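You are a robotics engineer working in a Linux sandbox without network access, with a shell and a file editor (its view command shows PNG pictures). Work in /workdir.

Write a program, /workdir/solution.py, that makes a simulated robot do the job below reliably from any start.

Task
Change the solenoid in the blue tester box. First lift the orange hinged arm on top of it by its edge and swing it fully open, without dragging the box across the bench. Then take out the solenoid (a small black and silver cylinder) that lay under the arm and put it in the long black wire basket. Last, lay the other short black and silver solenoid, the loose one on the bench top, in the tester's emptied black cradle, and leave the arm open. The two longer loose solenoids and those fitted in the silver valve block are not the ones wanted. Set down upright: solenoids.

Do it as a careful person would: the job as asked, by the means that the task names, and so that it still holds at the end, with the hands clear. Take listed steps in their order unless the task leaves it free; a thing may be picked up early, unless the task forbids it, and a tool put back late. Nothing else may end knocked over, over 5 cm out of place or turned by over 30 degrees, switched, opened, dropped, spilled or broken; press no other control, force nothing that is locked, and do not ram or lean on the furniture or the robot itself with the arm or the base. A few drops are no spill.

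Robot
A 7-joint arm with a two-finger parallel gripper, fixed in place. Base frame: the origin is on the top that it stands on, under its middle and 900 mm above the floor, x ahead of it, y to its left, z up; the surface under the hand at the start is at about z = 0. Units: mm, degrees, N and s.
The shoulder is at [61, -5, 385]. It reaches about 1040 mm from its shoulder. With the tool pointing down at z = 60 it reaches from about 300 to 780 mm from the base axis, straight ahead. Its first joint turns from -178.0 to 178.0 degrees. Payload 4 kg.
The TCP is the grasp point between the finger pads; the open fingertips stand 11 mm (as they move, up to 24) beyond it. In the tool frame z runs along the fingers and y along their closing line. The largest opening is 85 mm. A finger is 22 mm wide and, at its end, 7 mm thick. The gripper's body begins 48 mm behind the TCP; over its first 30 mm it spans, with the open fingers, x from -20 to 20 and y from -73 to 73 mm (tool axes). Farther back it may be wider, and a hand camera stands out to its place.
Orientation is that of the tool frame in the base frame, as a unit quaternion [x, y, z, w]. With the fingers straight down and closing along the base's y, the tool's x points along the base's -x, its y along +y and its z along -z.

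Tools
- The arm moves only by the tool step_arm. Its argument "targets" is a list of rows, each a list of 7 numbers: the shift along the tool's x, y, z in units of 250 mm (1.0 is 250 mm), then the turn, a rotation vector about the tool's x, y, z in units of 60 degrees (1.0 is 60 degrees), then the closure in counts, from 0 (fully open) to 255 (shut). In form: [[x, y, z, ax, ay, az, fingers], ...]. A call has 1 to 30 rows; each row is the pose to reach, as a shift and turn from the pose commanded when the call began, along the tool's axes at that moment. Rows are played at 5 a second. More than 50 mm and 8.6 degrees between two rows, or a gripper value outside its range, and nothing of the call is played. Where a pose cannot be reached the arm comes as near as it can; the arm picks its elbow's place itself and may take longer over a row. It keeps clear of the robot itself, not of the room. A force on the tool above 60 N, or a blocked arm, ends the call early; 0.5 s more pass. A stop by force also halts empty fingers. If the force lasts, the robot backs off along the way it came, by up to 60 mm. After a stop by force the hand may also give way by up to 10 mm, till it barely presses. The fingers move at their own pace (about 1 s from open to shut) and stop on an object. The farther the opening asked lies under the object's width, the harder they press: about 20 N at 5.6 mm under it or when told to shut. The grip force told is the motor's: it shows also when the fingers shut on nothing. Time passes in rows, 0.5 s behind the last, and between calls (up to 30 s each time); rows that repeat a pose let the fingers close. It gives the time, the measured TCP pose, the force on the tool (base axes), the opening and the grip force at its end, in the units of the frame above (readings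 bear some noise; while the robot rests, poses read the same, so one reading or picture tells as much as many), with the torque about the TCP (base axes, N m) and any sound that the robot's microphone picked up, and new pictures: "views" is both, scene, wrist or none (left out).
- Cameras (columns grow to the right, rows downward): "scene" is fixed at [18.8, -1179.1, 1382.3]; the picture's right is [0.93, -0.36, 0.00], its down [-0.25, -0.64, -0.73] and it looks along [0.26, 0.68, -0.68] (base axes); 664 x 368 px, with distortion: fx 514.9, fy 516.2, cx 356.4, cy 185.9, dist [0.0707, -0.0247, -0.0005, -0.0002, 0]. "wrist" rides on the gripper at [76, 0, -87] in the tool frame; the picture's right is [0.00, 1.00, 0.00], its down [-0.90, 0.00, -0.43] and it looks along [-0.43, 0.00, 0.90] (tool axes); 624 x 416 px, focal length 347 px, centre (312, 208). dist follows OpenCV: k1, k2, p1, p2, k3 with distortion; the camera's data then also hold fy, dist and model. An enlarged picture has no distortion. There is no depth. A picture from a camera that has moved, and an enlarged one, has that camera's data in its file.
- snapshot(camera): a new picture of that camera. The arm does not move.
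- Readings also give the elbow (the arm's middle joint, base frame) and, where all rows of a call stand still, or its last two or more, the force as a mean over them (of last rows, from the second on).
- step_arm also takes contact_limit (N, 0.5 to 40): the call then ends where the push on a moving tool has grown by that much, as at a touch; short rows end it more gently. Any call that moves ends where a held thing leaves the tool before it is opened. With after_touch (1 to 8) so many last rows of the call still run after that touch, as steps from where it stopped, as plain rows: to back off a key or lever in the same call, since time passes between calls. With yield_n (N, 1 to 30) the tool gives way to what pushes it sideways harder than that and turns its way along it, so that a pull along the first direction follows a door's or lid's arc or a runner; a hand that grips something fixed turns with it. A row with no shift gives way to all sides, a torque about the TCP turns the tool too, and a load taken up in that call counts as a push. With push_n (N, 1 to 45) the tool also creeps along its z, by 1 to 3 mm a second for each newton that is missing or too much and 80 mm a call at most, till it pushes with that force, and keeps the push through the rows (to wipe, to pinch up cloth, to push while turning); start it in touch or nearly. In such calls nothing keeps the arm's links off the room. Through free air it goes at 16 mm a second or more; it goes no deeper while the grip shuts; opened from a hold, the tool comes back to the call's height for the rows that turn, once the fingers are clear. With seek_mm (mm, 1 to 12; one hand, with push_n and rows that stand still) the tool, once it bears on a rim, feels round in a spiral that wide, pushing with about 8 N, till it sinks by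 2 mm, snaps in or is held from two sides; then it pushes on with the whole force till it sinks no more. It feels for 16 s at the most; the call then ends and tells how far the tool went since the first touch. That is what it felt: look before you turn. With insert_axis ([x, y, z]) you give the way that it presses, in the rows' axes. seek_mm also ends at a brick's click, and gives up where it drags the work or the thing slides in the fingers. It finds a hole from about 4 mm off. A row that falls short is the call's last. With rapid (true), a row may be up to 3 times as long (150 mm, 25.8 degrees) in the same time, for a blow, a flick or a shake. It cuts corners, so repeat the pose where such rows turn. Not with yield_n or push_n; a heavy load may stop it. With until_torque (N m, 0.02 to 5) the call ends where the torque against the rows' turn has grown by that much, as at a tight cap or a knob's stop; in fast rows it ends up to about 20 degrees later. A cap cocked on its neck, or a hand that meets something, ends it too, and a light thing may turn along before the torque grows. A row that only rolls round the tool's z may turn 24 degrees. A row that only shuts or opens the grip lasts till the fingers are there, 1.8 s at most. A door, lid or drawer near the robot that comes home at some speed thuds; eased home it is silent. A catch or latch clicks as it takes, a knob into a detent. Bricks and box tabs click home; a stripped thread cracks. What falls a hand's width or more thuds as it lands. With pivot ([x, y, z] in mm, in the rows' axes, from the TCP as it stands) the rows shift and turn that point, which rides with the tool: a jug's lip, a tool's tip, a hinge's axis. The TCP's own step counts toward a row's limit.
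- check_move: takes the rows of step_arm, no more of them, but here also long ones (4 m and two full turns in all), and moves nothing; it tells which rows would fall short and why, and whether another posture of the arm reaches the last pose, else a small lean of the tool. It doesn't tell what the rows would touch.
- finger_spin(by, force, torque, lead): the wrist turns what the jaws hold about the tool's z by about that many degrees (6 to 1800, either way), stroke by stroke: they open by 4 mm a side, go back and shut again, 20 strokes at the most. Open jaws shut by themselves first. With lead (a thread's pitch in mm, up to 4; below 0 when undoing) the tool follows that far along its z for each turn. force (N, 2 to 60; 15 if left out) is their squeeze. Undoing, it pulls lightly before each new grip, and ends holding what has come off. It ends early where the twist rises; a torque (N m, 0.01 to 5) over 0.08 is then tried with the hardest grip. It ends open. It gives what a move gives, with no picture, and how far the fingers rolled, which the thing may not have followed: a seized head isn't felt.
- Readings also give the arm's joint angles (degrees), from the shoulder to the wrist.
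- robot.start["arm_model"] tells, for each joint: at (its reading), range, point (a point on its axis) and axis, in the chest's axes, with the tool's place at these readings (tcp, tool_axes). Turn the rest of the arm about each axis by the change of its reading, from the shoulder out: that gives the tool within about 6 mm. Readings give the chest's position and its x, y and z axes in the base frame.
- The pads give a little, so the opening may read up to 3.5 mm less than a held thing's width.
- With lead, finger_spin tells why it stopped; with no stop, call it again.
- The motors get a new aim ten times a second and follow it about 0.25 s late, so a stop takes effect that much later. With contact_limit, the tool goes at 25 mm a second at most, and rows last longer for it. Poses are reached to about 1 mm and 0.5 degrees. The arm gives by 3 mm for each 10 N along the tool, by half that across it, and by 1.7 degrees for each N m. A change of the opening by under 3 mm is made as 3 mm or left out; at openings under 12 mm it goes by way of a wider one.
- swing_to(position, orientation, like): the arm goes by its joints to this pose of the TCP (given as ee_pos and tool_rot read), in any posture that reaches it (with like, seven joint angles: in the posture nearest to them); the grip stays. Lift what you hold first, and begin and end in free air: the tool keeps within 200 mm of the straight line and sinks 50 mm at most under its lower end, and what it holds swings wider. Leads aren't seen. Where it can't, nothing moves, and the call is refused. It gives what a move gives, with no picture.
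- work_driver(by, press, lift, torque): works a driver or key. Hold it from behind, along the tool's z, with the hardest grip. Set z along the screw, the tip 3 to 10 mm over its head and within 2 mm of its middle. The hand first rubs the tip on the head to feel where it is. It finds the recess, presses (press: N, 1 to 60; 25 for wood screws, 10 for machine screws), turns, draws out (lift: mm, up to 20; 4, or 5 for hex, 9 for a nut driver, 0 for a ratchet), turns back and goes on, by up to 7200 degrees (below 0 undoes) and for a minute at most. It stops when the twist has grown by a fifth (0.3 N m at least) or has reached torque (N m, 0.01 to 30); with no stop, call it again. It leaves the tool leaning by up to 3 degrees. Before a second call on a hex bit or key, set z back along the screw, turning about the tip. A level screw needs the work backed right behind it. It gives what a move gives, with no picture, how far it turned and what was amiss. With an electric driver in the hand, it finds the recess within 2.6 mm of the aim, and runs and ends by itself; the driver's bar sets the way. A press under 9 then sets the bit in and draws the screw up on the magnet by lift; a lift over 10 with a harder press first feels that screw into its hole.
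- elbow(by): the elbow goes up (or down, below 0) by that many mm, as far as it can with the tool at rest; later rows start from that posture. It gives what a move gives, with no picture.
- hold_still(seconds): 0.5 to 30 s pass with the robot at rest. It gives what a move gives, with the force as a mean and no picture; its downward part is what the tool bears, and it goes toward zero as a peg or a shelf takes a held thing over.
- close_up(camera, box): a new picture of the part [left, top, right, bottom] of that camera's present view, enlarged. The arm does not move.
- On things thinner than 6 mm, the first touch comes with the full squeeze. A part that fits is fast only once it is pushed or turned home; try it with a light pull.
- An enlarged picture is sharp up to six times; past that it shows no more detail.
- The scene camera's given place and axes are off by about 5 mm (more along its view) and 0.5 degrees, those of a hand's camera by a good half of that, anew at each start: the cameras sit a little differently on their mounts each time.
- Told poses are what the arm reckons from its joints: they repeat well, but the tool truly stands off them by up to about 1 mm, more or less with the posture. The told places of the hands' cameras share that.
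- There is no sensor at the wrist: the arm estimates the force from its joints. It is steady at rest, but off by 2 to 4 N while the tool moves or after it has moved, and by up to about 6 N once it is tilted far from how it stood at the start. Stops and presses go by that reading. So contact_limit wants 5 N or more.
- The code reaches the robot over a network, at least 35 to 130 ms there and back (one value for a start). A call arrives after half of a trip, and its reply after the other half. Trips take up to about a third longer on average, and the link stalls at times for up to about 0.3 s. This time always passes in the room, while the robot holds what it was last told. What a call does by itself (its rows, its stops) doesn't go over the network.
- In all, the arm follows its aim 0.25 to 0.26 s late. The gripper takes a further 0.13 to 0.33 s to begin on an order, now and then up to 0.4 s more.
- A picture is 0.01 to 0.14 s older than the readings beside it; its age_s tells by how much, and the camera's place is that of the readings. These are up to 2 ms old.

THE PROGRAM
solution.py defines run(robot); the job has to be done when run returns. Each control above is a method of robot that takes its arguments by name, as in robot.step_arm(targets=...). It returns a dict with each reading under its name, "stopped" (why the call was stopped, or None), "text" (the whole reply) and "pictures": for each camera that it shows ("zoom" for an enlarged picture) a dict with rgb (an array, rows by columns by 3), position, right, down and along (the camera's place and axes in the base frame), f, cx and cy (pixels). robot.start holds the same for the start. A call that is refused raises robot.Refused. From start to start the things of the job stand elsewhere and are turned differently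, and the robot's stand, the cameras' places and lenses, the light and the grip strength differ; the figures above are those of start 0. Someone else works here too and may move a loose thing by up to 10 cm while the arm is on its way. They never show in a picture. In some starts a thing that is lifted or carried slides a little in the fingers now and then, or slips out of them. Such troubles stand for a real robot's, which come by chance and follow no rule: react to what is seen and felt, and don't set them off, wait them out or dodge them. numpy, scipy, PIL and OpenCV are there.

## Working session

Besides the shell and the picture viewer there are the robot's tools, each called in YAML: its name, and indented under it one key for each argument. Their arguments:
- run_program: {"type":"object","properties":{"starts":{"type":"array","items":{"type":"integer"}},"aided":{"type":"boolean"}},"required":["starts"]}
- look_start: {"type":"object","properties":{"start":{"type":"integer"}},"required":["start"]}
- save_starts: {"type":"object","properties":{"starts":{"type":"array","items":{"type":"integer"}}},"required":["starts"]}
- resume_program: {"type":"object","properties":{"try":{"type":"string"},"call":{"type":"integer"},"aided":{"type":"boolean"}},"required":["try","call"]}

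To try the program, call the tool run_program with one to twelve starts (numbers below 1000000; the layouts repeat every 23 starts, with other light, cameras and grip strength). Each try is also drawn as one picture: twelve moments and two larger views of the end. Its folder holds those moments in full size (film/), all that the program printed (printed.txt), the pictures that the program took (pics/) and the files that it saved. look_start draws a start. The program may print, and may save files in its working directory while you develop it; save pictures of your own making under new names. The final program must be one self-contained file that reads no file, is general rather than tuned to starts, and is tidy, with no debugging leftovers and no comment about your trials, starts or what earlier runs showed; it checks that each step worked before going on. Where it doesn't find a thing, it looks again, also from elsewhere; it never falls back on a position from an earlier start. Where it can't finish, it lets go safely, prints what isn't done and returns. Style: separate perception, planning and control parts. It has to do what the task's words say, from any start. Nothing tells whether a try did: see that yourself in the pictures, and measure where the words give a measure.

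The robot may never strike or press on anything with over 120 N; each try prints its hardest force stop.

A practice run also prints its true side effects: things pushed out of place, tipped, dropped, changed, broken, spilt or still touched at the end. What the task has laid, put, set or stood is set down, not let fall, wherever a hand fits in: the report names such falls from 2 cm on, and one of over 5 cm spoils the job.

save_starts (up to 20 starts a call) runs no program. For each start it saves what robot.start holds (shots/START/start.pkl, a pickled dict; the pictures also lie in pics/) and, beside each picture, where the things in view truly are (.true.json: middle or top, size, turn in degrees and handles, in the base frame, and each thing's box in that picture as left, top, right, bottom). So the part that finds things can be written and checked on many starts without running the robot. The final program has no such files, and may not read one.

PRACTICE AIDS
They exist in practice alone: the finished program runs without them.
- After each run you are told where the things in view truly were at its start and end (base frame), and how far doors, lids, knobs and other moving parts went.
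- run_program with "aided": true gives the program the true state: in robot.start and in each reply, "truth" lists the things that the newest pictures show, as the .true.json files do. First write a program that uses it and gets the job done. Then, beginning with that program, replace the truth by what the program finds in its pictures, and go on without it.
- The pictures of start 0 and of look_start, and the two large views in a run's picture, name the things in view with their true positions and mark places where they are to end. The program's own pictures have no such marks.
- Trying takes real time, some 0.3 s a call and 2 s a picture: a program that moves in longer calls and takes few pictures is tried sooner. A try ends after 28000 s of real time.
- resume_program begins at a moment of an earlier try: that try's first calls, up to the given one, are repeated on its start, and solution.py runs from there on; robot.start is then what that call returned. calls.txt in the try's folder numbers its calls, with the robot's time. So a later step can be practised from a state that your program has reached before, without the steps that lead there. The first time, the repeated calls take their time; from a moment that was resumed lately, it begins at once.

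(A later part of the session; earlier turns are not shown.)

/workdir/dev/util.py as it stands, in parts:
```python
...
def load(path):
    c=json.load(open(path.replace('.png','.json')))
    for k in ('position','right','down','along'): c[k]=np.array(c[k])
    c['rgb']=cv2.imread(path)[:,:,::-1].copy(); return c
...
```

```bash
cd /workdir/dev; cat p0_head.py; cat calls.py; python calls.py 028_start4 50 85
```

```text
"""Change the solenoid in the blue tester box.

The file has five parts: geometry and part shapes, perception, planning, control, and the job.
Units are mm, degrees and N, in the robot's base frame unless a name says otherwise.
"""
import contextlib
import functools
import itertools
from dataclasses import dataclass, replace

import cv2
import numpy as np
from scipy.optimize import least_squares
from scipy.spatial.transform import Rotation

# ======================================================================================
# Geometry and part shapes
# ======================================================================================

X, Y, UP = np.eye(3)


def unit(vector):
    vector = np.asarray(vector, float)
    return vector / max(np.linalg.norm(vector), 1e-9)


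def heading(degrees):
    return np.stack([np.cos(np.radians(degrees)), np.sin(np.radians(degrees)), np.zeros_like(degrees)], -1)


def azimuth(vector):
    return np.degrees(np.arctan2(vector[1], vector[0]))


def wrap(degrees, period=360.0):
    return (degrees + period / 2) % period - period / 2


def turn(axis, degrees):
    return Rotation.from_rotvec(unit(axis) * degrees, degrees=True).as_matrix()


def pointing_down(yaw):
    """Tool orientation with the fingers straight down and the tool's x along this heading."""
    return np.column_stack([heading(yaw), heading(yaw - 90), -UP])


def angle_between(first, second):
    return np.degrees(Rotation.from_matrix(first.T @ second).magnitude())


def lattice(*axes):
    return np.stack(np.meshgrid(*axes, indexing="ij"), -1).reshape(-1, len(axes)).astype(float)


def disc(centre, radius, step):
    """Points that fill a level disc, from its middle outwards."""
    span = np.arange(-(radius // step), radius // step + 1) * step
    offsets = lattice(span, span, [0])
    distances = np.linalg.norm(offsets, axis=1)
    return centre + offsets[np.argsort(distances, kind="stable")[:(distances <= radius).sum()]]


def corners(box):
    """Of a box given as [low corner, high corner]."""
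    return lattice(*np.transpose(box))


def mirrored(*boxes):
    """The boxes and their mirror images in y."""
    return np.vstack([boxes, np.sort(np.multiply(boxes, [1, -1, 1]), axis=1)])


@dataclass(frozen=True)
class Pose:
    """A frame: its origin p and its axes as the columns of R."""
    p: np.ndarray
    R: np.ndarray

    @staticmethod
    def flat(x, y, yaw, z=0.0):
        return Pose(np.array([x, y, z], float), turn(UP, yaw))

    @property
    def yaw(self):
        return azimuth(self.R[:, 0])

    def to_world(self, points):
        return np.asarray(points, float) @ self.R.T + self.p

    def to_local(self, points):
        return (np.asarray(points, float) - self.p) @ self.R

    def __mul__(self, other):
        return Pose(self.to_world(other.p), self.R @ other.R)

    def inverse(self):
        return Pose(-self.p @ self.R, self.R.T)

    def moved(self, shift):
        return Pose(self.p + shift, self.R)

    def at_height(self, z):
        return Pose(np.array([self.p[0], self.p[1], z]), self.R)

    def turned(self, axis, degrees):
        """Turned about one of its own axes."""
        return Pose(self.p, self.R @ turn(axis, degrees))


WORLD = Pose.flat(0, 0, 0)


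def is_near(first, second, mm, degrees):
    return np.linalg.norm(first.p - second.p) < mm and angle_between(first.R, second.R) < degrees


class Tester:
    """Origin on the bench under the cradle's middle, x along the hinge, y towards the hinge."""
    HALF_LENGTH, HALF_DEPTH, TOP = 110.0, 80.0, 75.0
    BASE_HALF_LENGTH, BASE_HALF_DEPTH, CRADLE_FLOOR = 55.0, 35.0, 79.0
    RAIL_HALF_LENGTH = 50.0
    HINGE = np.array([0.0, 65.0, 113.0])
    ARM_HALF_WIDTH, ARM_LENGTH, ARM_HALF_THICKNESS, ARM_BEVEL, ARM_OPEN = 45.0, 81.0, 3.0, 0.6, 106.0
    KEEP_OUT = (((-1, 112), (-84, 83), 76), ((-1, 56), (-36, 36), 80),     # (|x|, y, top): the box, the cradle's base,
                ((-1, 51), (-21, -15), 87.5), ((-1, 51), (15, 21), 87.5),  # its rails,
                ((44, 58), (45, 83), 122),                                 # the hinge's brackets,
                ((78, 92), (13, 40), 108), ((58, 88), (40, 68), 116))      # the test leads

    @classmethod
    def arm_points(cls, points, angle):
        """Points of the arm (across, out from the hinge, above its mid-plane) at an opening angle."""
        return (np.asarray(points, float) * [1, -1, 1]) @ turn([-1, 0, 0], angle).T + cls.HINGE


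class Basket:
    """Origin on the bench under its middle, x along it. Sizes are to the middle of its frame wires."""
    HALF_LENGTH, HALF_WIDTH, RIM, FLOOR_RING, WIRE = 180.5, 48.5, 139.0, 3.0, 2.5
    FLOOR = 4.5


@dataclass(frozen=True)
class Solenoid:
    """Origin on the axis under the connector block, x towards the nozzle's tip, z towards the block.

    It is upright when it lies with the block on top."""
    name: str
    back: float
    tip: float
    necks: tuple  # (from, to, radius) of the nozzle's narrow stretches
    RADIUS, FRONT, DISC_RADIUS, NOZZLE_RADIUS, BLOCK_LENGTH = 12.0, 6.6, 10.4, 5.2, 10.0
    BLOCK = np.array([(-5.0, -7.3, 9.2), (5.0, 7.3, 16.6)])
    GOLD_BARS = mirrored([(-4.8, 2.6, 16.6), (3.0, 5.6, 19.0)])
    COPPER_TABS = mirrored([(-5.9, 7.8, 7.9), (-4.1, 9.0, 13.9)])

    @property
    def length(self):
        return self.tip - self.back

    @property
    def middle(self):
        return np.array([(self.tip + self.back) / 2, 0.0, 0.0])

    def depth_below_origin(self, axes):
        """How far its lowest point lies under its origin, for each orientation."""
        up = axes[..., 2, :]
        rims = [radius * np.sqrt(np.maximum(1 - up[..., 0] ** 2, 0)) - x * up[..., 0]
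                for x, radius in ((self.back, self.RADIUS), (self.FRONT - 1, self.RADIUS), (self.tip, self.NOZZLE_RADIUS))]
        connector = np.vstack([corners(box) for box in (self.BLOCK, *self.GOLD_BARS)])
        return np.maximum.reduce(rims + [(-up @ connector.T).max(-1)])


OLD = Solenoid("old solenoid", -28.6, 22.7, ((12.0, 18.0, 3.2),))
NEW = Solenoid("new solenoid", -30.3, 24.2, ((9.5, 12.7, 3.6), (18.5, 21.7, 3.6)))


def roll_of(pose):
    """How far a lying solenoid is rolled about its axis from upright."""
    return np.degrees(np.arctan2(pose.R[2, 1], pose.R[2, 2]))


def pitch_of(pose):
    """How far its nozzle points down."""
    return np.degrees(np.arcsin(np.clip(-pose.R[2, 0], -1, 1)))


def tilt_of(pose):
    return np.degrees(np.arccos(np.clip(pose.R[2, 2], -1, 1)))


def stands_on_end(pose):
    return pitch_of(pose) < -65


class Hand:
    """The gripper and its camera in the tool frame."""
    WIDEST = 85.0
    FIELD_OF_VIEW = (0.85, 0.56)  # tangents of the half angles

    @staticmethod
    def fingertip(opening):
        """How far beyond the TCP the fingers end; they swing on links, so this grows as they shut."""
        return np.sqrt(57.15 ** 2 - (opening / 2 - 5.5) ** 2) - 32.6

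    @staticmethod
    def counts(opening):
        return int(np.clip(round((85.3 - opening) / 0.335), 0, 255))

    @classmethod
    def fingers(cls, opening):
        """Boxes round the moving parts: (n, [low corner, high corner], 3)."""
        gap, tip = opening / 2, cls.fingertip(opening)
        return mirrored([(-11, gap, tip - 38), (11, gap + 7, tip)], [(-11, gap, tip - 45), (11, gap + 13, tip - 6)],
                        [(-14, gap, -35), (14, gap + 27, tip - 33)], [(-20, 0, -82), (20, 63 + 0.12 * opening, -35)])

    @classmethod
    def boxes(cls, opening):
        palm, plug = [(-15, -42, -102), (15, 42, -50)], [(-54, -14, -121), (-31, 14, -84)]
        camera = [[(66, -13, -115), (98, 13, -84)], [(38, -5, -127), (72, 5, -111)], [(55, -5, -127), (72, 5, -104)]]
        wrist = [[(34, -46, -163), (78, 46, -139)], [(-46, -46, -260), (46, 46, -190)]]
        barrel = [[(-x, -y, -190), (x, y, -102)] for x, y in ((38, 13), (34, 24), (26, 33), (15, 38))]
        return np.vstack([cls.fingers(opening), [palm, plug, *camera, *wrist, *barrel]])


from lg import *
L=Log(sys.argv[1]); a,b=map(int,sys.argv[2:4])
for n in range(a,b+1):
    c=L.calls.get(n)
    if c is None: break
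    o=c['o']
    if 'ee_pos' in o: print(n,c['name'],len(c['kw'].get('targets',[])),np.array(o['ee_pos']),np.array(o['joint angles']).round(),o['grip_width'],np.array(o['force']),(o['stopped'] or '')[:200], o['text'][:0])
    else: print(n,c['name'],c['kw'].get('camera'))
    for m in L.msgs.get(n,[]):
        if not m.startswith('  #'): print('      ',m[:110])
50 step_arm 4 [ 866.4 -119.8  300.6] [-12.  65.   8.  23. -24.  71.  54.] 84.8 [1.7 1.7 0.7]  
51 step_arm 2 [ 867.2 -119.1  300.3] [-12.  64.   8.  25. -24.  69.  55.] 84.8 [1.3 0.5 1.4]  
52 close_up wrist
       fit wrist old 35 [842.1 -44.4 16.8] -36.7 3.20 35.5 30.1
53 snapshot scene
54 close_up scene
       fit scene old 24 [787.1 62.2 13.7] 151.8 -1.85 113.9 15.4
55 close_up scene
       fit scene old 24 [815.4 -127.8 12.9] -20.2 11.5 -108.0 15.4
56 close_up scene
       fit scene old 24 [861.7 -126.3 25.0] 152.8 -12.3 164.6 11.9
57 close_up scene
       fit scene old 24 [770.7 -134.9 19.7] -120.6 44.5 177.5 15.5
58 snapshot wrist
59 close_up wrist
       fit wrist old 50 [842.1 -44.5 16.8] -36.4 3.29 35.5 29.4
60 close_up wrist
       fit wrist old 50 [798.1 -3.2 17.7] -156.0 20.7 105.3 18.7
61 close_up wrist
       fit wrist old 50 [818.6 -76.0 24.2] 92.5 0.25 170.9 20.2
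62 close_up wrist
       fit wrist old 50 [815.0 -9.0 24.7] 151.4 -14.7 155.9 21.3
63 close_up wrist
       fit wrist old 50 [879.8 -58.3 24.5] -89.8 8.90 159.8 19.4
64 close_up wrist
       fit wrist old 50 [782.1 -103.9 20.2] -120.6 -9.85 156.2 17.6
65 close_up wrist
       fit wrist old 50 [733.5 19.2 18.4] 19.6 5.17 -140.2 25.7
66 close_up wrist
       fit wrist old 50 [918.2 -63.4 24.5] -64.5 -3.05 168.3 19.7
67 close_up wrist
       fit wrist old 50 [882.1 -0.8 15.1] 60.0 -4.20 119.7 18.3
68 close_up wrist
       fit wrist old 50 [728.0 8.6 25.2] -9.56 -31.7 28.3 16.0
69 close_up wrist
       fit wrist old 50 [840.9 -148.6 20.2] -121.8 -6.45 166.5 17.8
70 close_up wrist
       fit wrist old 50 [838.1 139.1 19.5] -135.3 22.1 160.5 15.3
71 close_up wrist
       fit wrist old 50 [945.3 -70.3 16.2] -167.2 -0.42 -128.2 18.7
72 step_arm 21 [638.4  38.4 253.2] [ 24.  45.  41.  77. -34.  65. -82.] 84.8 [3.7 1.8 1.3]  
73 step_arm 6 [580.9  55.6 249.6] [  34.   44.   51.   85.  -36.   68. -112.] 84.8 [1.9 2.6 1.1]  
74 snapshot scene
75 close_up scene
       fit scene old 24 [841.9 -36.6 17.7] -33.6 -2.43 28.7 19.5
76 close_up scene
       fit scene old 24 [300.6 -355.3 19.3] 105.5 6.28 -148.4 10.0
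77 snapshot wrist
78 close_up wrist
       fit wrist old 50 [546.0 82.6 99.7] 137.9 -10.2 -171.4 29.4
       kinds 29.2 30.0
79 close_up wrist
       fit wrist old 50 [541.7 78.4 99.2] 137.7 -10.9 -170.0 27.5
       kinds 26.4 27.6
80 close_up wrist
       fit wrist old 50 [593.5 7.2 99.2] -47.0 -13.2 172.7 25.5
81 close_up wrist
       fit wrist old 50 [596.8 155.6 87.8] -116.8 11.0 -99.8 21.1
82 close_up wrist
       fit wrist old 50 [650.0 91.7 87.3] 114.5 -0.33 57.5 23.0
83 close_up wrist
       fit wrist old 50 [528.9 130.0 90.2] 43.9 -6.55 37.7 17.5
84 close_up wrist
       fit wrist old 50 [593.2 7.5 99.2] -46.3 -11.7 171.7 25.1
85 close_up wrist
       fit wrist old 50 [693.8 110.4 12.8] 128.8 8.89 65.0 26.3
       kinds 31.0 26.4
```

```bash
cd /workdir/dev; python calls.py 028_start4 86 200 | grep -v -E 'close_up|fit |kinds'; sed -n 286,293p p5_plan.py; cat lg.py
```

```text
89 step_arm 4 [506.6  38.2 250. ] [  38.   36.   52.  101.  -33.   60. -106.] 84.8 [2.1 2.7 0.5]  
91 step_arm 21 [562.3  98.5 250. ] [20. 36. 14. 87. -9. 59.  5.] 84.8 [ 1.3  3.1 -1.3]  
92 step_arm 7 [576.5 117.4 249.9] [15. 38.  4. 82. -3. 60. 38.] 84.8 [2.3 2.2 0.9]  
       sides 2 [539.9 81.4 95.5] 135.5 -3.01 169.6 18.4
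94 step_arm 21 [580.2  69.6 249.3] [ 31.  42.  41.  85. -29.  64. -79.] 84.8 [1.8 1.9 0.7]  
95 step_arm 7 [581.9  55.1 250. ] [  34.   44.   50.   85.  -35.   68. -113.] 84.8 [ 1.3  2.3 -0.2]  
97 step_arm 4 [509.5  43.3 250.6] [  39.   37.   53.  100.  -33.   60. -107.] 84.8 [3.2 3.3 0.8]  
98 step_arm 2 [512.2  43.3 249.4] [  39.   37.   52.  100.  -33.   60. -106.] 84.8 [0.8 3.4 0.9]  
100 step_arm 21 [568.3 104.2 250.1] [19. 37. 13. 85. -9. 59. 10.] 84.8 [2.1 2.3 0.1]  
101 step_arm 6 [581.5 121.  250.7] [15. 38.  4. 81. -2. 60. 37.] 84.8 [2.4 2.2 0.7]  
102 step_arm 2 [580.3 120.9 249.4] [15. 38.  4. 81. -3. 61. 37.] 84.8 [1.1 2.  0.8]  
       sides 2 [548.7 90.6 87.4] 136.1 -2.55 -150.8 20.2
104 step_arm 14 [ 867.  -118.6  300.3] [-14.  65.  -2.  24. -14.  69.  52.] 84.8 [ 0.9  0.7 -0.7]  
105 snapshot scene
110 snapshot wrist
124 step_arm 9 [730.8 -29.  360.1] [ -1.  60.   9.  16.  -8. 104.   1.] 84.8 [2.1 1.9 1.1]  
125 snapshot scene
129 snapshot wrist
161 step_arm 20 [581.6  54.2 249.3] [  28.   41.   38.   85.  -27.   64. -119.] 84.8 [2.4 2.8 0.8]  
162 step_arm 2 [581.6  55.4 250.2] [  28.   41.   38.   85.  -27.   64. -119.] 84.8 [2.8 2.8 1.4]  
164 step_arm 21 [752.3  36.5 249. ] [ 4. 54.  4. 50. -4. 67.  2.] 84.8 [2.1 3.2 0.8]  
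165 step_arm 2 [753.   34.  250.3] [ 4. 54.  4. 51. -4. 66.  2.] 84.8 [1.3 3.2 0.8]  
167 snapshot scene
176 step_arm 11 [489.9   0.7 400.1] [  6.   4.   6. 107.  -0.  49.   0.] 84.8 [ 2.6  2.1 -1.3]  
177 snapshot wrist
186 step_arm 11 [712.8 161.  250. ] [15. 52.  2. 53. -2. 68.  1.] 84.8 [1.4 2.  1.1]  
188 snapshot scene
197 step_arm 21 [ 362.4 -303.6  399.6] [-26.   4.  21. 108.  -3.  49.   3.] 84.8 [1.8 1.3 0.7]  
198 step_arm 2 [ 364.6 -303.7  399.8] [-26.   4.  21. 108.  -3.  49.   3.] 84.8 [ 1.7  0.7 -0.2]  
199 snapshot wrist
                    return camera * mount.inverse()
        return None

    def view_of(self, point, mount):
        """A pose at travel height or above that has this place in good view."""
        if self.in_basket(point):
            return self.view_of_basket(self.basket, mount)
        for tool in self.views_round_tester(point):
import pickle,sys,glob,warnings,time,json
warnings.simplefilter('ignore')
DEBUG=lambda *a: None
exec(''.join(open('/workdir/dev/'+f).read() for f in ('p0_head.py','p1_view.py','p2_tester.py','p3_basket.py','p4_sol.py','p5_plan.py')))
np.set_printoptions(suppress=True,linewidth=200,precision=1)
class Log:
    def __init__(s,run):
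        s.name=run; s.L=pickle.load(open(f'/workdir/runs/{run}/log.pkl','rb')); s.err=np.zeros(6); s.calls={}; s.msgs={}; T={}; last=0
        for l in s.L:
            if 'msg' in l:
                m=l['msg']; s.msgs.setdefault(last,[]).append(m)
                if m.startswith('tester ['):
                    p=m.replace('[',' ').replace(']',' ').split(); s.tester=Pose.flat(*map(float,p[1:4])); s.err=np.array(list(map(float,p[4:10])))
            else:
                T={**T,**{t['name']:t for t in l['o'].get('truth') or []}}; l['T']=T; s.calls[l['n']]=l; last=l['n']
    def tool(s,n): o=s.calls[n]['o']; return Pose(np.array(o['ee_pos']),Rotation.from_quat(o['tool_rot']).as_matrix())
    def view(s,n):
        l=s.calls[n]; p=dict(list(l['pics'].values())[0]); p['rgb']=cv2.imdecode(p['rgb'],1)
        if l['kw'].get('camera')!='wrist': return View(p)
        k=max(k for k in s.calls if k<=n and 'ee_pos' in s.calls[k]['o'])
        return View(p,s.err,[s.tool(k).to_world(corners(b)) for b in Hand.fingers(s.calls[k]['o']['grip_width'])])
    def find(s,prefix): return [(n,m) for n,ms in s.msgs.items() for m in ms if m.startswith(prefix)]
def draw(v,pose,kind,txt='',im=None):
    im=np.ascontiguousarray(v.rgb[:,:,::-1]) if im is None else im
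    if pose is not None:
      A=np.linspace(0,2*np.pi,25)
      for x,r in ((kind.back,12),(kind.FRONT,12),(kind.tip,5.2)):
        cv2.polylines(im,[(v.project(pose.to_world(np.c_[A*0+x,r*np.cos(A),r*np.sin(A)]))*16).astype(np.int32)],False,(0,255,0),1,16,4)
      for s in (-1,1): cv2.polylines(im,[(v.project(pose.to_world([[-5,s*4.1-1.6,19.2],[2.7,s*4.1-1.6,19.2],[2.7,s*4.1+1.6,19.2],[-5,s*4.1+1.6,19.2]]))*16).astype(np.int32)],True,(255,0,0),1,16,4)
    cv2.putText(im,txt,(4,22),0,.7,(0,255,255),2); return im
def mont(ims,cols,sc):
    ims=[cv2.resize(i,None,fx=sc,fy=sc,interpolation=cv2.INTER_AREA) for i in ims]
    h=max(i.shape[0] for i in ims); w=max(i.shape[1] for i in ims)
    ims=[cv2.copyMakeBorder(i,0,h-i.shape[0],0,w-i.shape[1],0) for i in ims]
    while len(ims)%cols: ims.append(ims[0]*0)
    cv2.imwrite('/workdir/m.png',np.vstack([np.hstack(ims[i:i+cols]) for i in range(0,len(ims),cols)]))
if __name__=='__main__':
    ims=[]
    for a in sys.argv[3:]:
        run,ns=a.split(':'); L=Log(run)
        for n in ns.split(','): ims.append(draw(L.view(int(n)),None,None,f'{run[9:]} #{n}'))
    mont(ims,int(sys.argv[1]),float(sys.argv[2]))
```

View /workdir/runs/028_start4/film.png

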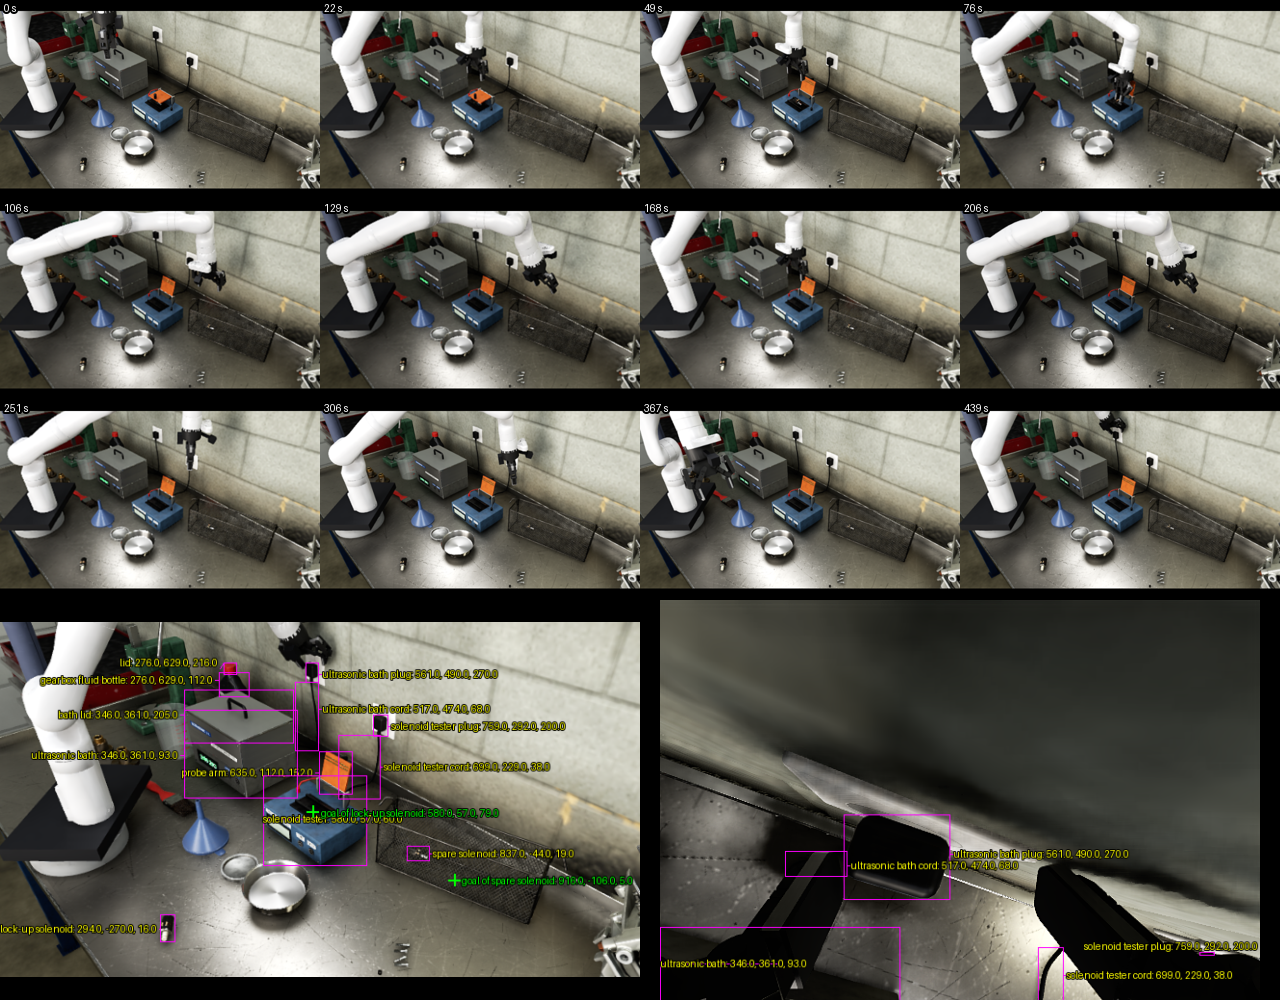

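```bash
cd /workdir/dev; python calls.py 028_start4 200 330 | grep -v -E 'close_up|kinds' | awk '!/fit / || /fit.* (2[5-9]|3[0-9])\.[0-9]$/' | head -90; cat p4_sol.py
```

```text
       fit wrist old 24 [295.4 -274.4 12.5] -81.6 5.83 -0.59 39.7
208 snapshot scene
       fit scene old 24 [-302.7 774.1 12.4] -150.6 -0.84 -48.0 29.5
217 step_arm 21 [598.5 272.5 331.4] [23. 29. -6. 87.  5. 42. -4.] 84.8 [ 2.1  2.1 -0.1]  
218 step_arm 21 [145.  740.  281.2] [ 75.  50. -18.  60.  16.  47.  -8.] 85.3 [11.3 -2.8  0. ]  
       lag [145.0 740.0 281.2] [135.7 739.9 278.9] [74.9 50.1 -17.5 59.7 15.9 46.9 -7.9] [11.3 -2.8 0.0]
219 step_arm 2 [142.  740.7 282.4] [ 75.  50. -18.  60.  16.  46.  -8.] 85.5 [17.4 -5.   2.5]  
220 step_arm 14 [140.4 742.5 283.4] [ 74.  50. -19.  61.  15.  45.  -6.] 85.3 [0.5 3.1 0.7] stopped in row 2: the force on the tool passed its limit at 60 N (the readings are from after the stop); the commanded pose is now the measured one 
       stop stopped in row 2: the force on the tool passed its limit at  [140.4 742.5 283.4] [0.5 3.1 0.7]
       SETBACK the hand met something
221 step_arm 2 [143.2 742.1 284. ] [ 74.  50. -18.  61.  16.  45.  -7.] 85.3 [4.9 0.  0. ]  
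222 step_arm 21 [325.9 690.6 291.1] [ 63.  46. -14.  68.  18.  38.  -2.] 85.3 [ 0.4 -5.   2.7] stopped in row 9: the force on the tool passed its limit at 68 N (the readings are from after the stop); the commanded pose is now the measured one 
       stop stopped in row 9: the force on the tool passed its limit at  [325.9 690.6 291.1] [0.4 -5.0 2.7]
       SETBACK the hand met something
223 step_arm 2 [322.8 691.2 289.9] [ 62.  46. -15.  67.  18.  39.  -1.] 85.3 [ 1.6  1.6 -0.8]  
224 step_arm 21 [345.7 671.6 288.9] [ 61.  45. -13.  71.  19.  36.  -2.] 85.3 [-3.  -4.6  2.1] stopped in row 5: the force on the tool passed its limit at 61 N (the readings are from after the stop); the commanded pose is now the measured one 
       stop stopped in row 5: the force on the tool passed its limit at  [345.7 671.6 288.9] [-3.0 -4.6 2.1]
       SETBACK the hand met something
225 step_arm 2 [345.  671.5 289. ] [ 60.  45. -14.  70.  18.  37.  -1.] 82.7 [0.7 2.1 0. ]  
226 step_arm 21 [369.1 651.5 287.4] [ 60.  43. -11.  75.  20.  33.  -2.] 84.8 [-1.3 -4.   1.4] stopped in row 4: the force on the tool passed its limit at 68 N (the readings are from after the stop); the commanded pose is now the measured one 
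       stop stopped in row 4: the force on the tool passed its limit at  [369.1 651.5 287.4] [-1.3 -4.0 1.4]
       SETBACK the hand met something
227 step_arm 2 [367.3 650.9 287.5] [ 59.  43. -12.  74.  19.  34.  -2.] 85.3 [0.8 0.4 0.3]  
228 step_arm 21 [387.6 634.  287.2] [ 59.  42. -10.  77.  20.  32.  -2.] 84.8 [-1.2 -6.2  3.4] stopped in row 4: the force on the tool passed its limit at 60 N (the readings are from after the stop); the commanded pose is now the measured one 
       stop stopped in row 4: the force on the tool passed its limit at  [387.6 634.0 287.2] [-1.2 -6.2 3.4]
       SETBACK the hand met something
229 step_arm 2 [387.  633.8 287.5] [ 58.  42. -11.  77.  20.  32.  -2.] 85.3 [-0.3 -5.2  3.1]  
230 step_arm 21 [409.  615.  284.9] [57. 41. -8. 80. 21. 29. -3.] 84.5 [-3.  -6.7  2.5] stopped in row 4: the force on the tool passed its limit at 60 N (the readings are from after the stop); the commanded pose is now the measured one 
       stop stopped in row 4: the force on the tool passed its limit at  [409.0 615.0 284.9] [-3.0 -6.7 2.5]
       SETBACK the hand met something
231 step_arm 2 [408.6 615.  285.3] [57. 41. -9. 79. 20. 30. -2.] 84.8 [-2.6 -6.9  3.3]  
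232 step_arm 21 [424.8 600.4 283.3] [56. 40. -8. 82. 22. 26. -2.] 84.5 [-2.6 -4.8  1.2] stopped in row 4: the force on the tool passed its limit at 60 N (the readings are from after the stop); the commanded pose is now the measured one 
       stop stopped in row 4: the force on the tool passed its limit at  [424.8 600.4 283.3] [-2.6 -4.8 1.2]
       SETBACK the hand met something
233 step_arm 2 [424.2 600.3 283.7] [56. 40. -8. 82. 21. 27. -2.] 84.5 [-1.9 -4.8  2.6]  
234 step_arm 21 [452.6 574.6 281.8] [54. 39. -6. 85. 22. 23. -2.] 84.5 [-3.4 -6.8  1.5] stopped in row 5: the force on the tool passed its limit at 60 N (the readings are from after the stop); the commanded pose is now the measured one 
       stop stopped in row 5: the force on the tool passed its limit at  [452.6 574.6 281.8] [-3.4 -6.8 1.5]
       SETBACK the hand met something
235 step_arm 2 [449.5 573.7 282.2] [54. 39. -6. 86. 22. 24. -2.] 85.3 [ 0.6  0.3 -1. ]  
236 step_arm 21 [471.3 557.4 279.6] [52. 38. -6. 87. 23. 21. -1.] 84.0 [-4.7 -7.5  1.6] stopped in row 4: the force on the tool passed its limit at 60 N (the readings are from after the stop); the commanded pose is now the measured one 
       stop stopped in row 4: the force on the tool passed its limit at  [471.3 557.4 279.6] [-4.7 -7.5 1.6]
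       SETBACK the hand met something
237 step_arm 2 [467.9 556.9 280. ] [53. 38. -5. 87. 23. 22. -1.] 84.8 [-2.   0.7 -0.1]  
238 step_arm 21 [498.6 529.  277.8] [50. 38. -4. 90. 24. 17. -1.] 84.0 [ -8.7 -12.9   3.4] stopped in row 5: the force on the tool passed its limit at 72 N (the readings are from after the stop); the commanded pose is now the measured one 
       stop stopped in row 5: the force on the tool passed its limit at  [498.6 529.0 277.8] [-8.7 -12.9 3.4]
       SETBACK the hand met something
239 step_arm 2 [495.9 528.  279.3] [50. 37. -4. 90. 23. 18. -1.] 82.7 [ 0.   1.5 -1. ]  
240 step_arm 21 [505.2 519.5 279.1] [47. 37. -6. 90. 23. 19.  2.] 83.7 [-3.1  0.6 -0.2] stopped in row 4: the force on the tool passed its limit at 60 N (the readings are from after the stop); the commanded pose is now the measured one 
       stop stopped in row 4: the force on the tool passed its limit at  [505.2 519.5 279.1] [-3.1 0.6 -0.2]
       SETBACK the hand met something
241 step_arm 2 [501.6 519.6 279.3] [48. 37. -6. 90. 23. 19.  1.] 84.8 [-0.4  0.7 -1.1]  
242 step_arm 21 [515.8 513.5 288. ] [46. 37. -7. 89. 23. 20.  3.] 82.4 [-3.7  4.8  1.4] stopped in row 5: the force on the tool passed its limit at 60 N (the readings are from after the stop); the commanded pose is now the measured one 
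       stop stopped in row 5: the force on the tool passed its limit at  [515.8 513.5 288.0] [-3.7 4.8 1.4]
       SETBACK the hand met something
243 step_arm 2 [512.9 514.2 288.2] [46. 37. -7. 90. 23. 19.  3.] 83.2 [-4.6  2.4  0.4]  
244 step_arm 21 [533.8 489.3 291.5] [44. 36. -5. 91. 23. 18.  2.] 85.3 [ -4.8 -29.4  11.2] stopped in row 4: the force on the tool passed its limit at 68 N (the readings are from after the stop); the commanded pose is now the measured one 
       stop stopped in row 4: the force on the tool passed its limit at  [533.8 489.3 291.5] [-4.8 -29.4 11.2]
       SETBACK the hand met something
245 step_arm 2 [530.9 490.8 291.5] [46. 36. -4. 90. 23. 19.  1.] 85.5 [ -5.4 -28.5   9.3]  
246 step_arm 21 [554.4 475.2 286.9] [40. 36. -8. 92. 23. 15.  6.] 83.2 [ -9.  -12.9   3.8] stopped in row 5: the force on the tool passed its limit at 60 N (the readings are from after the stop); the commanded pose is now the measured one 
       stop stopped in row 5: the force on the tool passed its limit at  [554.4 475.2 286.9] [-9.0 -12.9 3.8]
       SETBACK the hand met something
247 step_arm 2 [551.7 474.4 287.4] [40. 36. -7. 92. 23. 15.  5.] 84.0 [-3.3 -1.1 -2.9]  
248 step_arm 21 [562.7 466.3 285.5] [ 34.  38. -14.  90.  21.  18.  10.] 82.7 [-6.2 -5.7  3.4] stopped in row 4: the force on the tool passed its limit at 80 N (the readings are from after the stop); the commanded pose is now the measured one 
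       stop stopped in row 4: the force on the tool passed its limit at  [562.7 466.3 285.5] [-6.2 -5.7 3.4]
       SETBACK the hand met something
249 step_arm 2 [559.7 466.1 290.5] [ 33.  37. -15.  88.  20.  22.  11.] 84.0 [-7.4 -5.2 -4.6]  
       lag [559.7 466.1 290.5] [562.7 466.3 300.0] [33.0 37.4 -14.9 88.1 20.2 21.5 10.7] [-7.4 -5.2 -4.6]
250 step_arm 2 [564.3 465.  300.1] [ 33.  36. -14.  89.  21.  20.  11.] 84.5 [-5.4 -6.2 -6.4]  
# ---- the solenoids --------------------------------------------------------------------

@functools.lru_cache(maxsize=None)
def round_edges(kind):
    """Edge points of the round parts as seen from +z: rows of [point, direction, weight]."""
    def flanks(start, end, radius, count):
        return [(x, side * radius, 0, 1, 0, 0, 1.5) for x in np.linspace(start, end, 2 * count + 1)[1::2] for side in (-1, 1)]

    def arc(x, radius, count, far_side=False):
        angles = np.radians(np.linspace(-62, 62, count) + 180 * far_side)
        return [(x, radius * np.sin(a), radius * np.cos(a), 0, np.cos(a), -np.sin(a), 1.0) for a in angles]

    rows = flanks(kind.back + 1, kind.FRONT - 2, kind.RADIUS, 10)
    for x, radius in ((kind.back + 0.3, kind.RADIUS - 0.2), (kind.FRONT, kind.DISC_RADIUS)):
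        rows += arc(x, radius, 9) + arc(x, radius, 7, far_side=True)
    land = kind.FRONT + 0.7
    for start, end, radius in kind.necks:
        rows += flanks(land, start, kind.NOZZLE_RADIUS, 2) + flanks(start, end, radius, 2)
        rows += arc(start, kind.NOZZLE_RADIUS - 0.2, 4) + arc(end, kind.NOZZLE_RADIUS - 0.2, 4)
        land = end
    rows += flanks(land, kind.tip, kind.NOZZLE_RADIUS, 2)
    rows += arc(kind.tip, kind.NOZZLE_RADIUS - 0.2, 4) + arc(kind.tip, kind.NOZZLE_RADIUS - 0.2, 4, far_side=True)
    return np.array(rows, np.float32)


@functools.lru_cache(maxsize=None)
def connector_edges():
    """Edge points of the block, bars and tabs: rows of [point, direction, weight, one face's normal, the other's]."""
    rows = []
    for box, weight in zip((Solenoid.BLOCK, *Solenoid.GOLD_BARS, *Solenoid.COPPER_TABS), (0.55, 0.9, 0.9, 0.9, 0.9)):
        half = (box[1] - box[0]) / 2
        for (along, first, second), one, other in itertools.product(((X, Y, UP), (Y, UP, X), (UP, X, Y)), (-1, 1), (-1, 1)):
            count = max(round(half @ along / 1.9), 1)
            for share in np.linspace(-1, 1, 2 * count + 1)[1::2]:
                point = box.mean(0) + half * (along * share + first * one + second * other)
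                rows.append((*point, *along, weight * (half @ along) / count, *first * one, *second * other))
    return np.array(rows, np.float32)


def hidden_by_solenoid(kind, points, to_eye, connector):
    """Which of its own points (in its own frame) the solenoid hides from the eye."""
    (x, y, z), (dx, dy, dz) = np.moveaxis(points, -1, 0), np.moveaxis(np.where(np.abs(to_eye) < 1e-4, 1e-4, to_eye), -1, 0)

    def slab(start, rate, low, high):
        one, other = (low - start) / rate, (high - start) / rate
        return np.minimum(one, other), np.maximum(one, other)

    def tube(radius):
        rate = dy * dy + dz * dz
        nearest = -(y * dy + z * dz) / rate
        half = np.sqrt(np.maximum(nearest * nearest - (y * y + z * z - radius * radius) / rate, 0))
        return nearest - half, nearest + half

    def crossed(*spans):
        return functools.reduce(np.minimum, [end for _, end in spans]) - functools.reduce(
            np.maximum, [start for start, _ in spans], 0) > 1.0

    hidden = (crossed(tube(kind.RADIUS - 0.4), slab(x, dx, kind.back + 0.4, kind.FRONT - 0.3))
              | crossed(tube(kind.NOZZLE_RADIUS - 1), slab(x, dx, kind.tip - 3, kind.tip - 0.2)))
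    if connector:
        low, high = (kind.BLOCK + [[0.2], [-0.2]]).tolist()
        hidden |= crossed(*map(slab, (x, y, z), (dx, dy, dz), low, high))
    return hidden


class SolenoidMatcher:
    """Scores poses of a solenoid in one view: by the direction of the picture's edges wherever the solenoid
    should show one, and by its black can, bright nozzle and coppery contacts."""

    DIRECTIONS = 12

    def __init__(self, view, near):
        self.view, self.scale = view, view.pixels_per_mm(near)
        sigma = max(0.3 * self.scale, 0.7)
        colour = blur(np.log(view.rgb.astype(np.float32) + 20), sigma)

        def slopes(image):
            gx, gy = (cv2.Sobel(image, cv2.CV_32F, *order) * sigma / 8 for order in ((1, 0), (0, 1)))
            xx, yy, xy = (gx * gx).mean(2), (gy * gy).mean(2), (gx * gy).mean(2)
            return np.sqrt(xx + yy), np.arctan2(-2 * xy, yy - xx)

        slope, twice_angle = slopes(colour)
        crisp = np.maximum(slope - slopes(blur(colour, 2 * sigma))[0], 0)
        strength = view.free_mask() * 1.5 * crisp ** 2 / (crisp ** 2 + 0.5 * cv2.dilate(crisp, np.ones((5, 5))) ** 2 + 0.012 ** 2)
        self.edges = [strength * np.maximum(np.cos(twice_angle - np.float32(2 * np.pi * k / self.DIRECTIONS)), 0) ** 3
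                      for k in range(self.DIRECTIONS)]
        self.light, self.warmth = blur(view.brightness(), 0.8 * self.scale), colour[..., 0] - colour[..., 2]
        self.paint, self.maps = ramp(np.abs(blur(self.warmth, self.scale) - 0.05), 0.3, 0.6), {}

    def blurred_maps(self, softness):
        """How much an edge of each direction stands out from the clutter round it (stacked), and the copper's tint."""
        around = lambda image, mm: cv2.blur(image, (int(mm * self.scale) | 1,) * 2)
        spread = [np.minimum(blur(edges, softness * self.scale) * (0.6 + 2 * softness), 1) for edges in self.edges]
        copper = ramp(self.warmth - around(self.warmth, 30).clip(0), 0.1, 0.35)
        return np.vstack([each - around(each, 12) for each in spread]), blur(copper, softness * self.scale)

    def pixels(self, points, origins, axes):
        return self.view.project(origins[:, None] + points @ axes.transpose(0, 2, 1))

    def shades(self, kind, origins, axes):
        """How black the can is times how bright the nozzle is (0 to 1), less any colour that they show."""
        can = self.pixels(lattice(np.linspace(kind.back + 5, -9, 3), (-7, 7), (-5, 5)), origins, axes)
        nozzle = self.pixels(lattice(np.linspace(13, kind.tip - 2, 3), [0], [0]), origins, axes)
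        share = lambda pixels, low, high: np.nan_to_num(ramp(sample(self.light, pixels, np.nan), low, high), nan=0.4).mean(1)
        return (share(can, 5.3, 4.5) * share(nozzle, 3.9, 5.0)
                - 0.7 * (sample(self.paint, can).mean(1) + sample(self.paint, nozzle).mean(1)))

    def score(self, kind, origins, axes, softness, connector=True):
        """Without the connector, the score is the same at any roll, and copper counts anywhere round the can's front."""
        eye = ((self.view.camera.p - origins)[:, None] @ axes).astype(np.float32)
        towards = eye[:, 0] / np.linalg.norm(eye, axis=2)
        up = towards * np.float32([0, 1, 1]) / np.linalg.norm(towards[:, 1:], axis=1, keepdims=True)
        facing = np.stack([np.broadcast_to(X, up.shape), np.cross(up, X), up], 1).astype(np.float32)
        edges = round_edges(kind)
        parts = [(edges[:, :3] @ facing, edges[:, 3:6] @ facing, np.tile(edges[:, 6], (len(eye), 1)))]
        if connector:
            edges = connector_edges()
            faces = (towards @ edges[:, 7:10].T > 0.03).astype(int) + (towards @ edges[:, 10:].T > 0.03)
            parts.append((*(np.tile(edges[:, k:k + 3], (len(eye), 1, 1)) for k in (0, 3)),
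                          edges[:, 6] * np.float32([0, 1, 0.4])[faces]))
        points, along, weights = (np.concatenate(each, 1) for each in zip(*parts))
        to_eye = (eye - points) / np.linalg.norm(eye, axis=2, keepdims=True)
        weights = weights * ~hidden_by_solenoid(kind, points, to_eye, connector) * np.sqrt(1.2 - (along * towards[:, None]).sum(2) ** 2)

        if softness not in self.maps:
            self.maps[softness] = self.blurred_maps(softness)
        edge_maps, copper = self.maps[softness]
        pixels = self.pixels(points, origins, axes)
        u, v = np.moveaxis(self.pixels(points + along, origins, axes) - pixels, -1, 0)
        pixels = np.clip(pixels, 0, self.view.size - 1)
        pixels[..., 1] += np.round(np.arctan2(v, u) / np.pi * self.DIRECTIONS) % self.DIRECTIONS * self.view.size[1]
        agreement = sample(edge_maps, pixels)
        score = (weights * (agreement - 0.05)).sum(1) + 15 * self.shades(kind, origins, axes)
        if connector:
            contacts = np.tile(np.vstack([kind.GOLD_BARS, kind.COPPER_TABS]).mean(1) + UP, (len(eye), 1, 1))
            in_sight = ~hidden_by_solenoid(kind, contacts, (eye - contacts) / np.linalg.norm(eye, axis=2, keepdims=True), True)
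            return score + 3 * (in_sight * (sample(copper, self.pixels(contacts, origins, axes)) - 0.15)).sum(1)
        anywhere_round = (heading(np.arange(-100, 101, 20))[:, ::-1] * 17 - 2 * X) @ facing
        return score + 8 * sample(copper, self.pixels(anywhere_round, origins, axes)).max(1)


@dataclass(frozen=True)
class Sighting:
    """A fit of a solenoid to one or more views."""
    kind: Solenoid
    pose: Pose
    score: float
    matchers: tuple
    SURE, LIKELY = 33.0, 26.0

    @property
    def upright(self):
        return tilt_of(self.pose) < 14

    @property
    def plainly_upright(self):
        return self.score > self.SURE + 5 and tilt_of(self.pose) < 9

    def refined(self, softness, spread=(1, 1, 1, 2, 3, 4), floor=None):
        """The best fit near this one. With a floor, the solenoid should rest on or just above that."""
        def score(rows):
            origins, axes = solenoid_poses(rows, self.pose)
            total = np.mean([each.score(self.kind, origins, axes, softness) for each in self.matchers], 0)
            gap = 0 if floor is None else origins[:, 2] - self.kind.depth_below_origin(axes) - floor
            return total - np.maximum(-gap, 0.4 * gap)

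        row, value = evolve(score, np.zeros(6), np.multiply(spread, softness), 9)
        origins, axes = solenoid_poses(row[None], self.pose)
        return replace(self, pose=Pose(origins[0], axes[0]), score=value)

    def body_fitted(self, softness, spread):
        """The best fit of the round parts alone: place, heading and pitch."""
        frame = Pose.flat(*self.pose.p[:2], self.pose.yaw, self.pose.p[2])

        def score(rows):
            total = np.mean([each.score(self.kind, *solenoid_poses(rows, frame), softness, False) for each in self.matchers], 0)
            return total - 0.04 * np.abs(rows[:, 4]) - 0.1 * np.abs(rows[:, 2])

        row, value = evolve(score, [0, 0, 0, 0, pitch_of(self.pose), 0], (*spread, 0), 8, 72)
        origins, axes = solenoid_poses(row[None], frame)
        return replace(self, pose=Pose(origins[0], axes[0]), score=value)

    def roll_fitted(self, floor=None):
        """The best fit at any roll about this one's axis. With a floor, it is moved onto that along the line of sight."""
        rows = lattice((-0.7, 0.7), (-0.6, 0.6), [0], [0], (-7, 0, 7), range(-180, 180, 4))
        scores = sum(each.score(self.kind, *solenoid_poses(rows, self.pose), 0.6) for each in self.matchers)
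        fits = []
        for origin, axes in zip(*solenoid_poses(np.array(distinct_peaks(rows, scores, (9, 9, 1, 1, 20, 14), 4)), self.pose)):
            if floor is not None:
                ray = origin - self.matchers[0].view.camera.p
                origin = origin + ray * (floor + self.kind.depth_below_origin(axes) - origin[2]) / ray[2]
            fits.append(replace(self, pose=Pose(origin, axes)).refined(0.6, (1.2, 1.2, 1.5, 3, 6, 5), floor))
        return best_of([fit.refined(0.4, floor=floor) for fit in best_of(fits, 2)], 1)[0]

    def triangulated(self, matchers):
        """Fitted afresh with these further views, which fix its height and show more of its roll."""
        joint = replace(self, matchers=(*self.matchers, *matchers))
        ray = unit(self.matchers[0].view.camera.p - self.pose.p)
        starts = [replace(joint, pose=self.pose.moved(ray * nearer)) for nearer in (-10, 0, 10, 20, 30)]
        body = best_of([start.body_fitted(0.9, (2, 2, 4, 5, 10)) for start in starts], 1)[0]
        return body.body_fitted(0.6, (0.8, 0.8, 1.5, 2, 4)).roll_fitted()

    def settled_on(self, floor):
        """Moved onto the floor along the last line of sight, where it lies that close to it."""
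        gap = self.pose.p[2] - self.kind.depth_below_origin(self.pose.R) - floor
        ray = self.pose.p - self.matchers[-1].view.camera.p
        return replace(self, pose=self.pose.moved(-ray * gap / ray[2])) if -4 < gap < 2.5 else self

    def slid_from(self, expected):
        """The pose of a held solenoid. One view tells its distance poorly, so it is taken to have slid mostly downwards."""
        ray = unit(self.pose.p - self.matchers[-1].view.camera.p)
        nearer = (self.pose.p - expected.p)[:2] @ ray[:2] / (ray[:2] @ ray[:2] + 0.1)
        return Pose(self.pose.p - nearer * ray, self.pose.R if angle_between(self.pose.R, expected.R) > 9 else expected.R)

    def is_the_other_kind(self):
        other = replace(self, kind=OLD if self.kind is NEW else NEW)
        DEBUG('kinds', other.refined(0.7).refined(0.4).score, self.refined(0.4).score)
        return other.refined(0.7).refined(0.4).score > self.refined(0.4).score + 1


def solenoid_poses(rows, frame):
    """Origins and axes for rows of [x, y, z, yaw, pitch, roll] given in a frame."""
    return frame.to_world(rows[:, :3]), frame.R @ Rotation.from_euler("ZYX", rows[:, 3:], degrees=True).as_matrix()


def best_of(sightings, count):
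    """The best few sightings that differ from each other."""
    kept = []
    for new in sorted(sightings, key=lambda sighting: -sighting.score):
        if all(np.linalg.norm(new.pose.p - old.pose.p) > 4 or angle_between(new.pose.R, old.pose.R) > 10 for old in kept):
            kept.append(new)
    return kept[:count]


def spot_solenoids(matcher, kind, places):
    """Rough, level poses of the likeliest solenoids with their origins at any of these places."""
    rows = np.column_stack([np.repeat(places, 30, 0), np.tile(np.arange(0, 360, 12), len(places))])
    ahead = heading(rows[:, 3])
    can, nozzle = (sample(matcher.light, matcher.view.project(rows[:, :3] + x * ahead), np.nan) for x in (-17, 17))
    rows = np.pad(rows[(can < 5.4) & (nozzle > 3.9) & (nozzle > can - 0.3)], ((0, 0), (0, 2)))
    if not len(rows):
        return []

    def in_parts(score, rows):
        return np.concatenate([score(kind, *solenoid_poses(part, WORLD)) for part in np.array_split(rows, len(rows) // 500 + 1)])

    rows = rows[np.argsort(-in_parts(matcher.shades, rows))[:12000]]
    scores = in_parts(functools.partial(matcher.score, softness=1.6, connector=False), rows)
    return [Pose.flat(*row[[0, 1, 3, 2]]) for row in distinct_peaks(rows, scores, (7, 7, 1, 20, 1, 1), 14)]


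def spot_standing(matcher, kind, places):
    """The likeliest sighting, at no particular roll, of a solenoid that stands on its back at one of these places."""
    def best(places, softness):
        rows = np.pad(places, ((0, 0), (0, 3))) + [0, 0, 0, 0, -90, 0]
        scores = matcher.score(kind, *solenoid_poses(rows, WORLD), softness, False)
        return Sighting(kind, Pose(places[np.argmax(scores)], turn(Y, -90)), scores.max(), (matcher,))

    return best(disc(best(places - UP * (kind.RADIUS + kind.back), 1.6).pose.p, 4, 0.8), 0.6)


def search_solenoid(view, kind, places):
    """The best sighting of a solenoid that rests at one of these places, which are at the height of a lying one's axis."""
    matcher = SolenoidMatcher(view, places.mean(0))
    floor_under = lambda seen: places[np.argmin(np.linalg.norm(places - seen.pose.p, axis=1)), 2] - kind.RADIUS
    rough = [Sighting(kind, pose, 0.0, (matcher,)) for pose in spot_solenoids(matcher, kind, places)]
    bodies = best_of([seen.body_fitted(0.9, (2.5, 2.5, 0, 7, 14)) for seen in rough], 5)
    bodies = [body.body_fitted(0.6, (0.8, 0.8, 2, 2.5, 6)) for body in bodies] + [spot_standing(matcher, kind, places)]
    upright = best_of([seen.refined(0.9, (2.5, 2.5, 0, 7, 0, 5)) for seen in rough[:8]], 1)
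    return best_of([body.roll_fitted(floor_under(body)) for body in best_of(bodies, 2)]
                   + [seen.refined(0.6, floor=floor_under(seen)).refined(0.4, floor=floor_under(seen)) for seen in upright], 1)[0]


def shows_black(view, places):
    """Whether a black patch, large enough for part of a can, lies at any of these places."""
    size = int(5 * view.pixels_per_mm(places.mean(0))) | 1
    light = cv2.dilate(np.nan_to_num(view.brightness(), nan=6.0), np.ones((size, size)))
    return sample(light, view.project(places), 6.0).min() < 4.5


def within_grasp(places):
    distance = np.hypot(places[..., 0], places[..., 1])
    return (distance > 150) & (distance < 900)


def small_things(view):
    """Places on the bench where a lone, partly black thing of about a can's size lies, likeliest first."""
    span = np.arange(-960, 961, 3.0)
    places = lattice(span, span, [Solenoid.RADIUS])
    light = sample(view.brightness(), view.project(places), np.nan).reshape(len(span), -1)
    light = np.nan_to_num(light, nan=float(np.nanmedian(view.brightness())))
    darkest = cv2.blur(cv2.erode(light, np.ones((4, 4))), (5, 5))
    around = cv2.blur(cv2.erode(light, np.ones((2, 2))), (3, 3))
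    shifted = lambda angle, mm: np.roll(around, np.round(mm / 3 * heading(angle)[:2]).astype(int), (0, 1))
    near = np.array([shifted(angle, 27) for angle in range(0, 360, 30)])
    far = np.array([shifted(angle, 39) for angle in range(0, 360, 15)])
    lone = np.minimum(np.minimum(near[:6], near[6:]).max(0), np.sort(far, 0)[2]) - np.maximum(darkest, 3.3)
    lone = (np.minimum(lone, 0.9) - 0.5 * np.abs(far - np.median(far, 0)).mean(0)).ravel()
    likely = (lone > 0.15) & within_grasp(places)
    return distinct_peaks(places[likely], lone[likely], (45, 45, 1), 8)


def small_changes(view, earlier, near):
    """Places on the bench where something small has come or gone between two views of the fixed camera, nearest first."""
    change = blur(np.abs(blur(view.brightness() - earlier.brightness(), 0.7)), 1.0)
    _, _, sizes, middles = cv2.connectedComponentsWithStats((change > 0.2).astype(np.uint8))
    places = []
    for (_, _, width, height, area), middle in zip(sizes[1:], middles[1:]):
        place = view.on_level(middle, Solenoid.RADIUS)
        scale = view.pixels_per_mm(place)
        if max(width, height) < 110 * scale and area > 150 * scale ** 2 and within_grasp(place):
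            places.append(place)
    return sorted(places, key=lambda place: np.linalg.norm(place - near))[:4]
```

```bash
cd /workdir; ls shots | tr '\n' ' '; ls shots/4 shots/4/pics; python - <<'E'
import json,glob,numpy as np
d=json.load(open(glob.glob('/workdir/shots/4/pics/*scene*.true.json')[0]))
print(type(d), list(d.keys()) if isinstance(d,dict) else len(d))
t=d if isinstance(d,list) else d.get('things',d)
for x in t[:3]: print(x)
E
```

```text
0 1 10 11 12 13 14 15 16 17 18 19 2 20 21 22 23 24 25 26 27 28 29 3 30 31 32 33 34 35 36 37 38 39 4 5 6 7 8 9 shots/4:
pics
start.pkl

shots/4/pics:
000_scene.json
000_scene.png
000_scene.true.json
000_wrist.json
000_wrist.png
000_wrist.true.json
<class 'dict'> ['time_s', 'things']
{'name': 'probe arm', 'centre': [597.0, 74.0, 115.0], 'handles': [[573.0, 50.0, 133.0]], 'moves': 'turns', 'axis': [-0.71, 0.71, 0.0], 'pivot': [626.0, 103.0, 113.0], 'now': 0.1, 'shut_open': [-9.0, 106.0], 'box': [308, 161, 358, 192]}
{'name': 'spare solenoid', 'centre': [586.0, 51.0, 94.0], 'size': [51.0, 24.0, 31.0], 'yaw': -45.0, 'tilt': 0, 'foot_top_z': [79.0, 110.0], 'box': [317, 183, 336, 197]}
{'name': 'mesh basket', 'top': [916.0, -106.0, 5.0], 'size': [340.0, 82.0], 'yaw': -30.0}
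```

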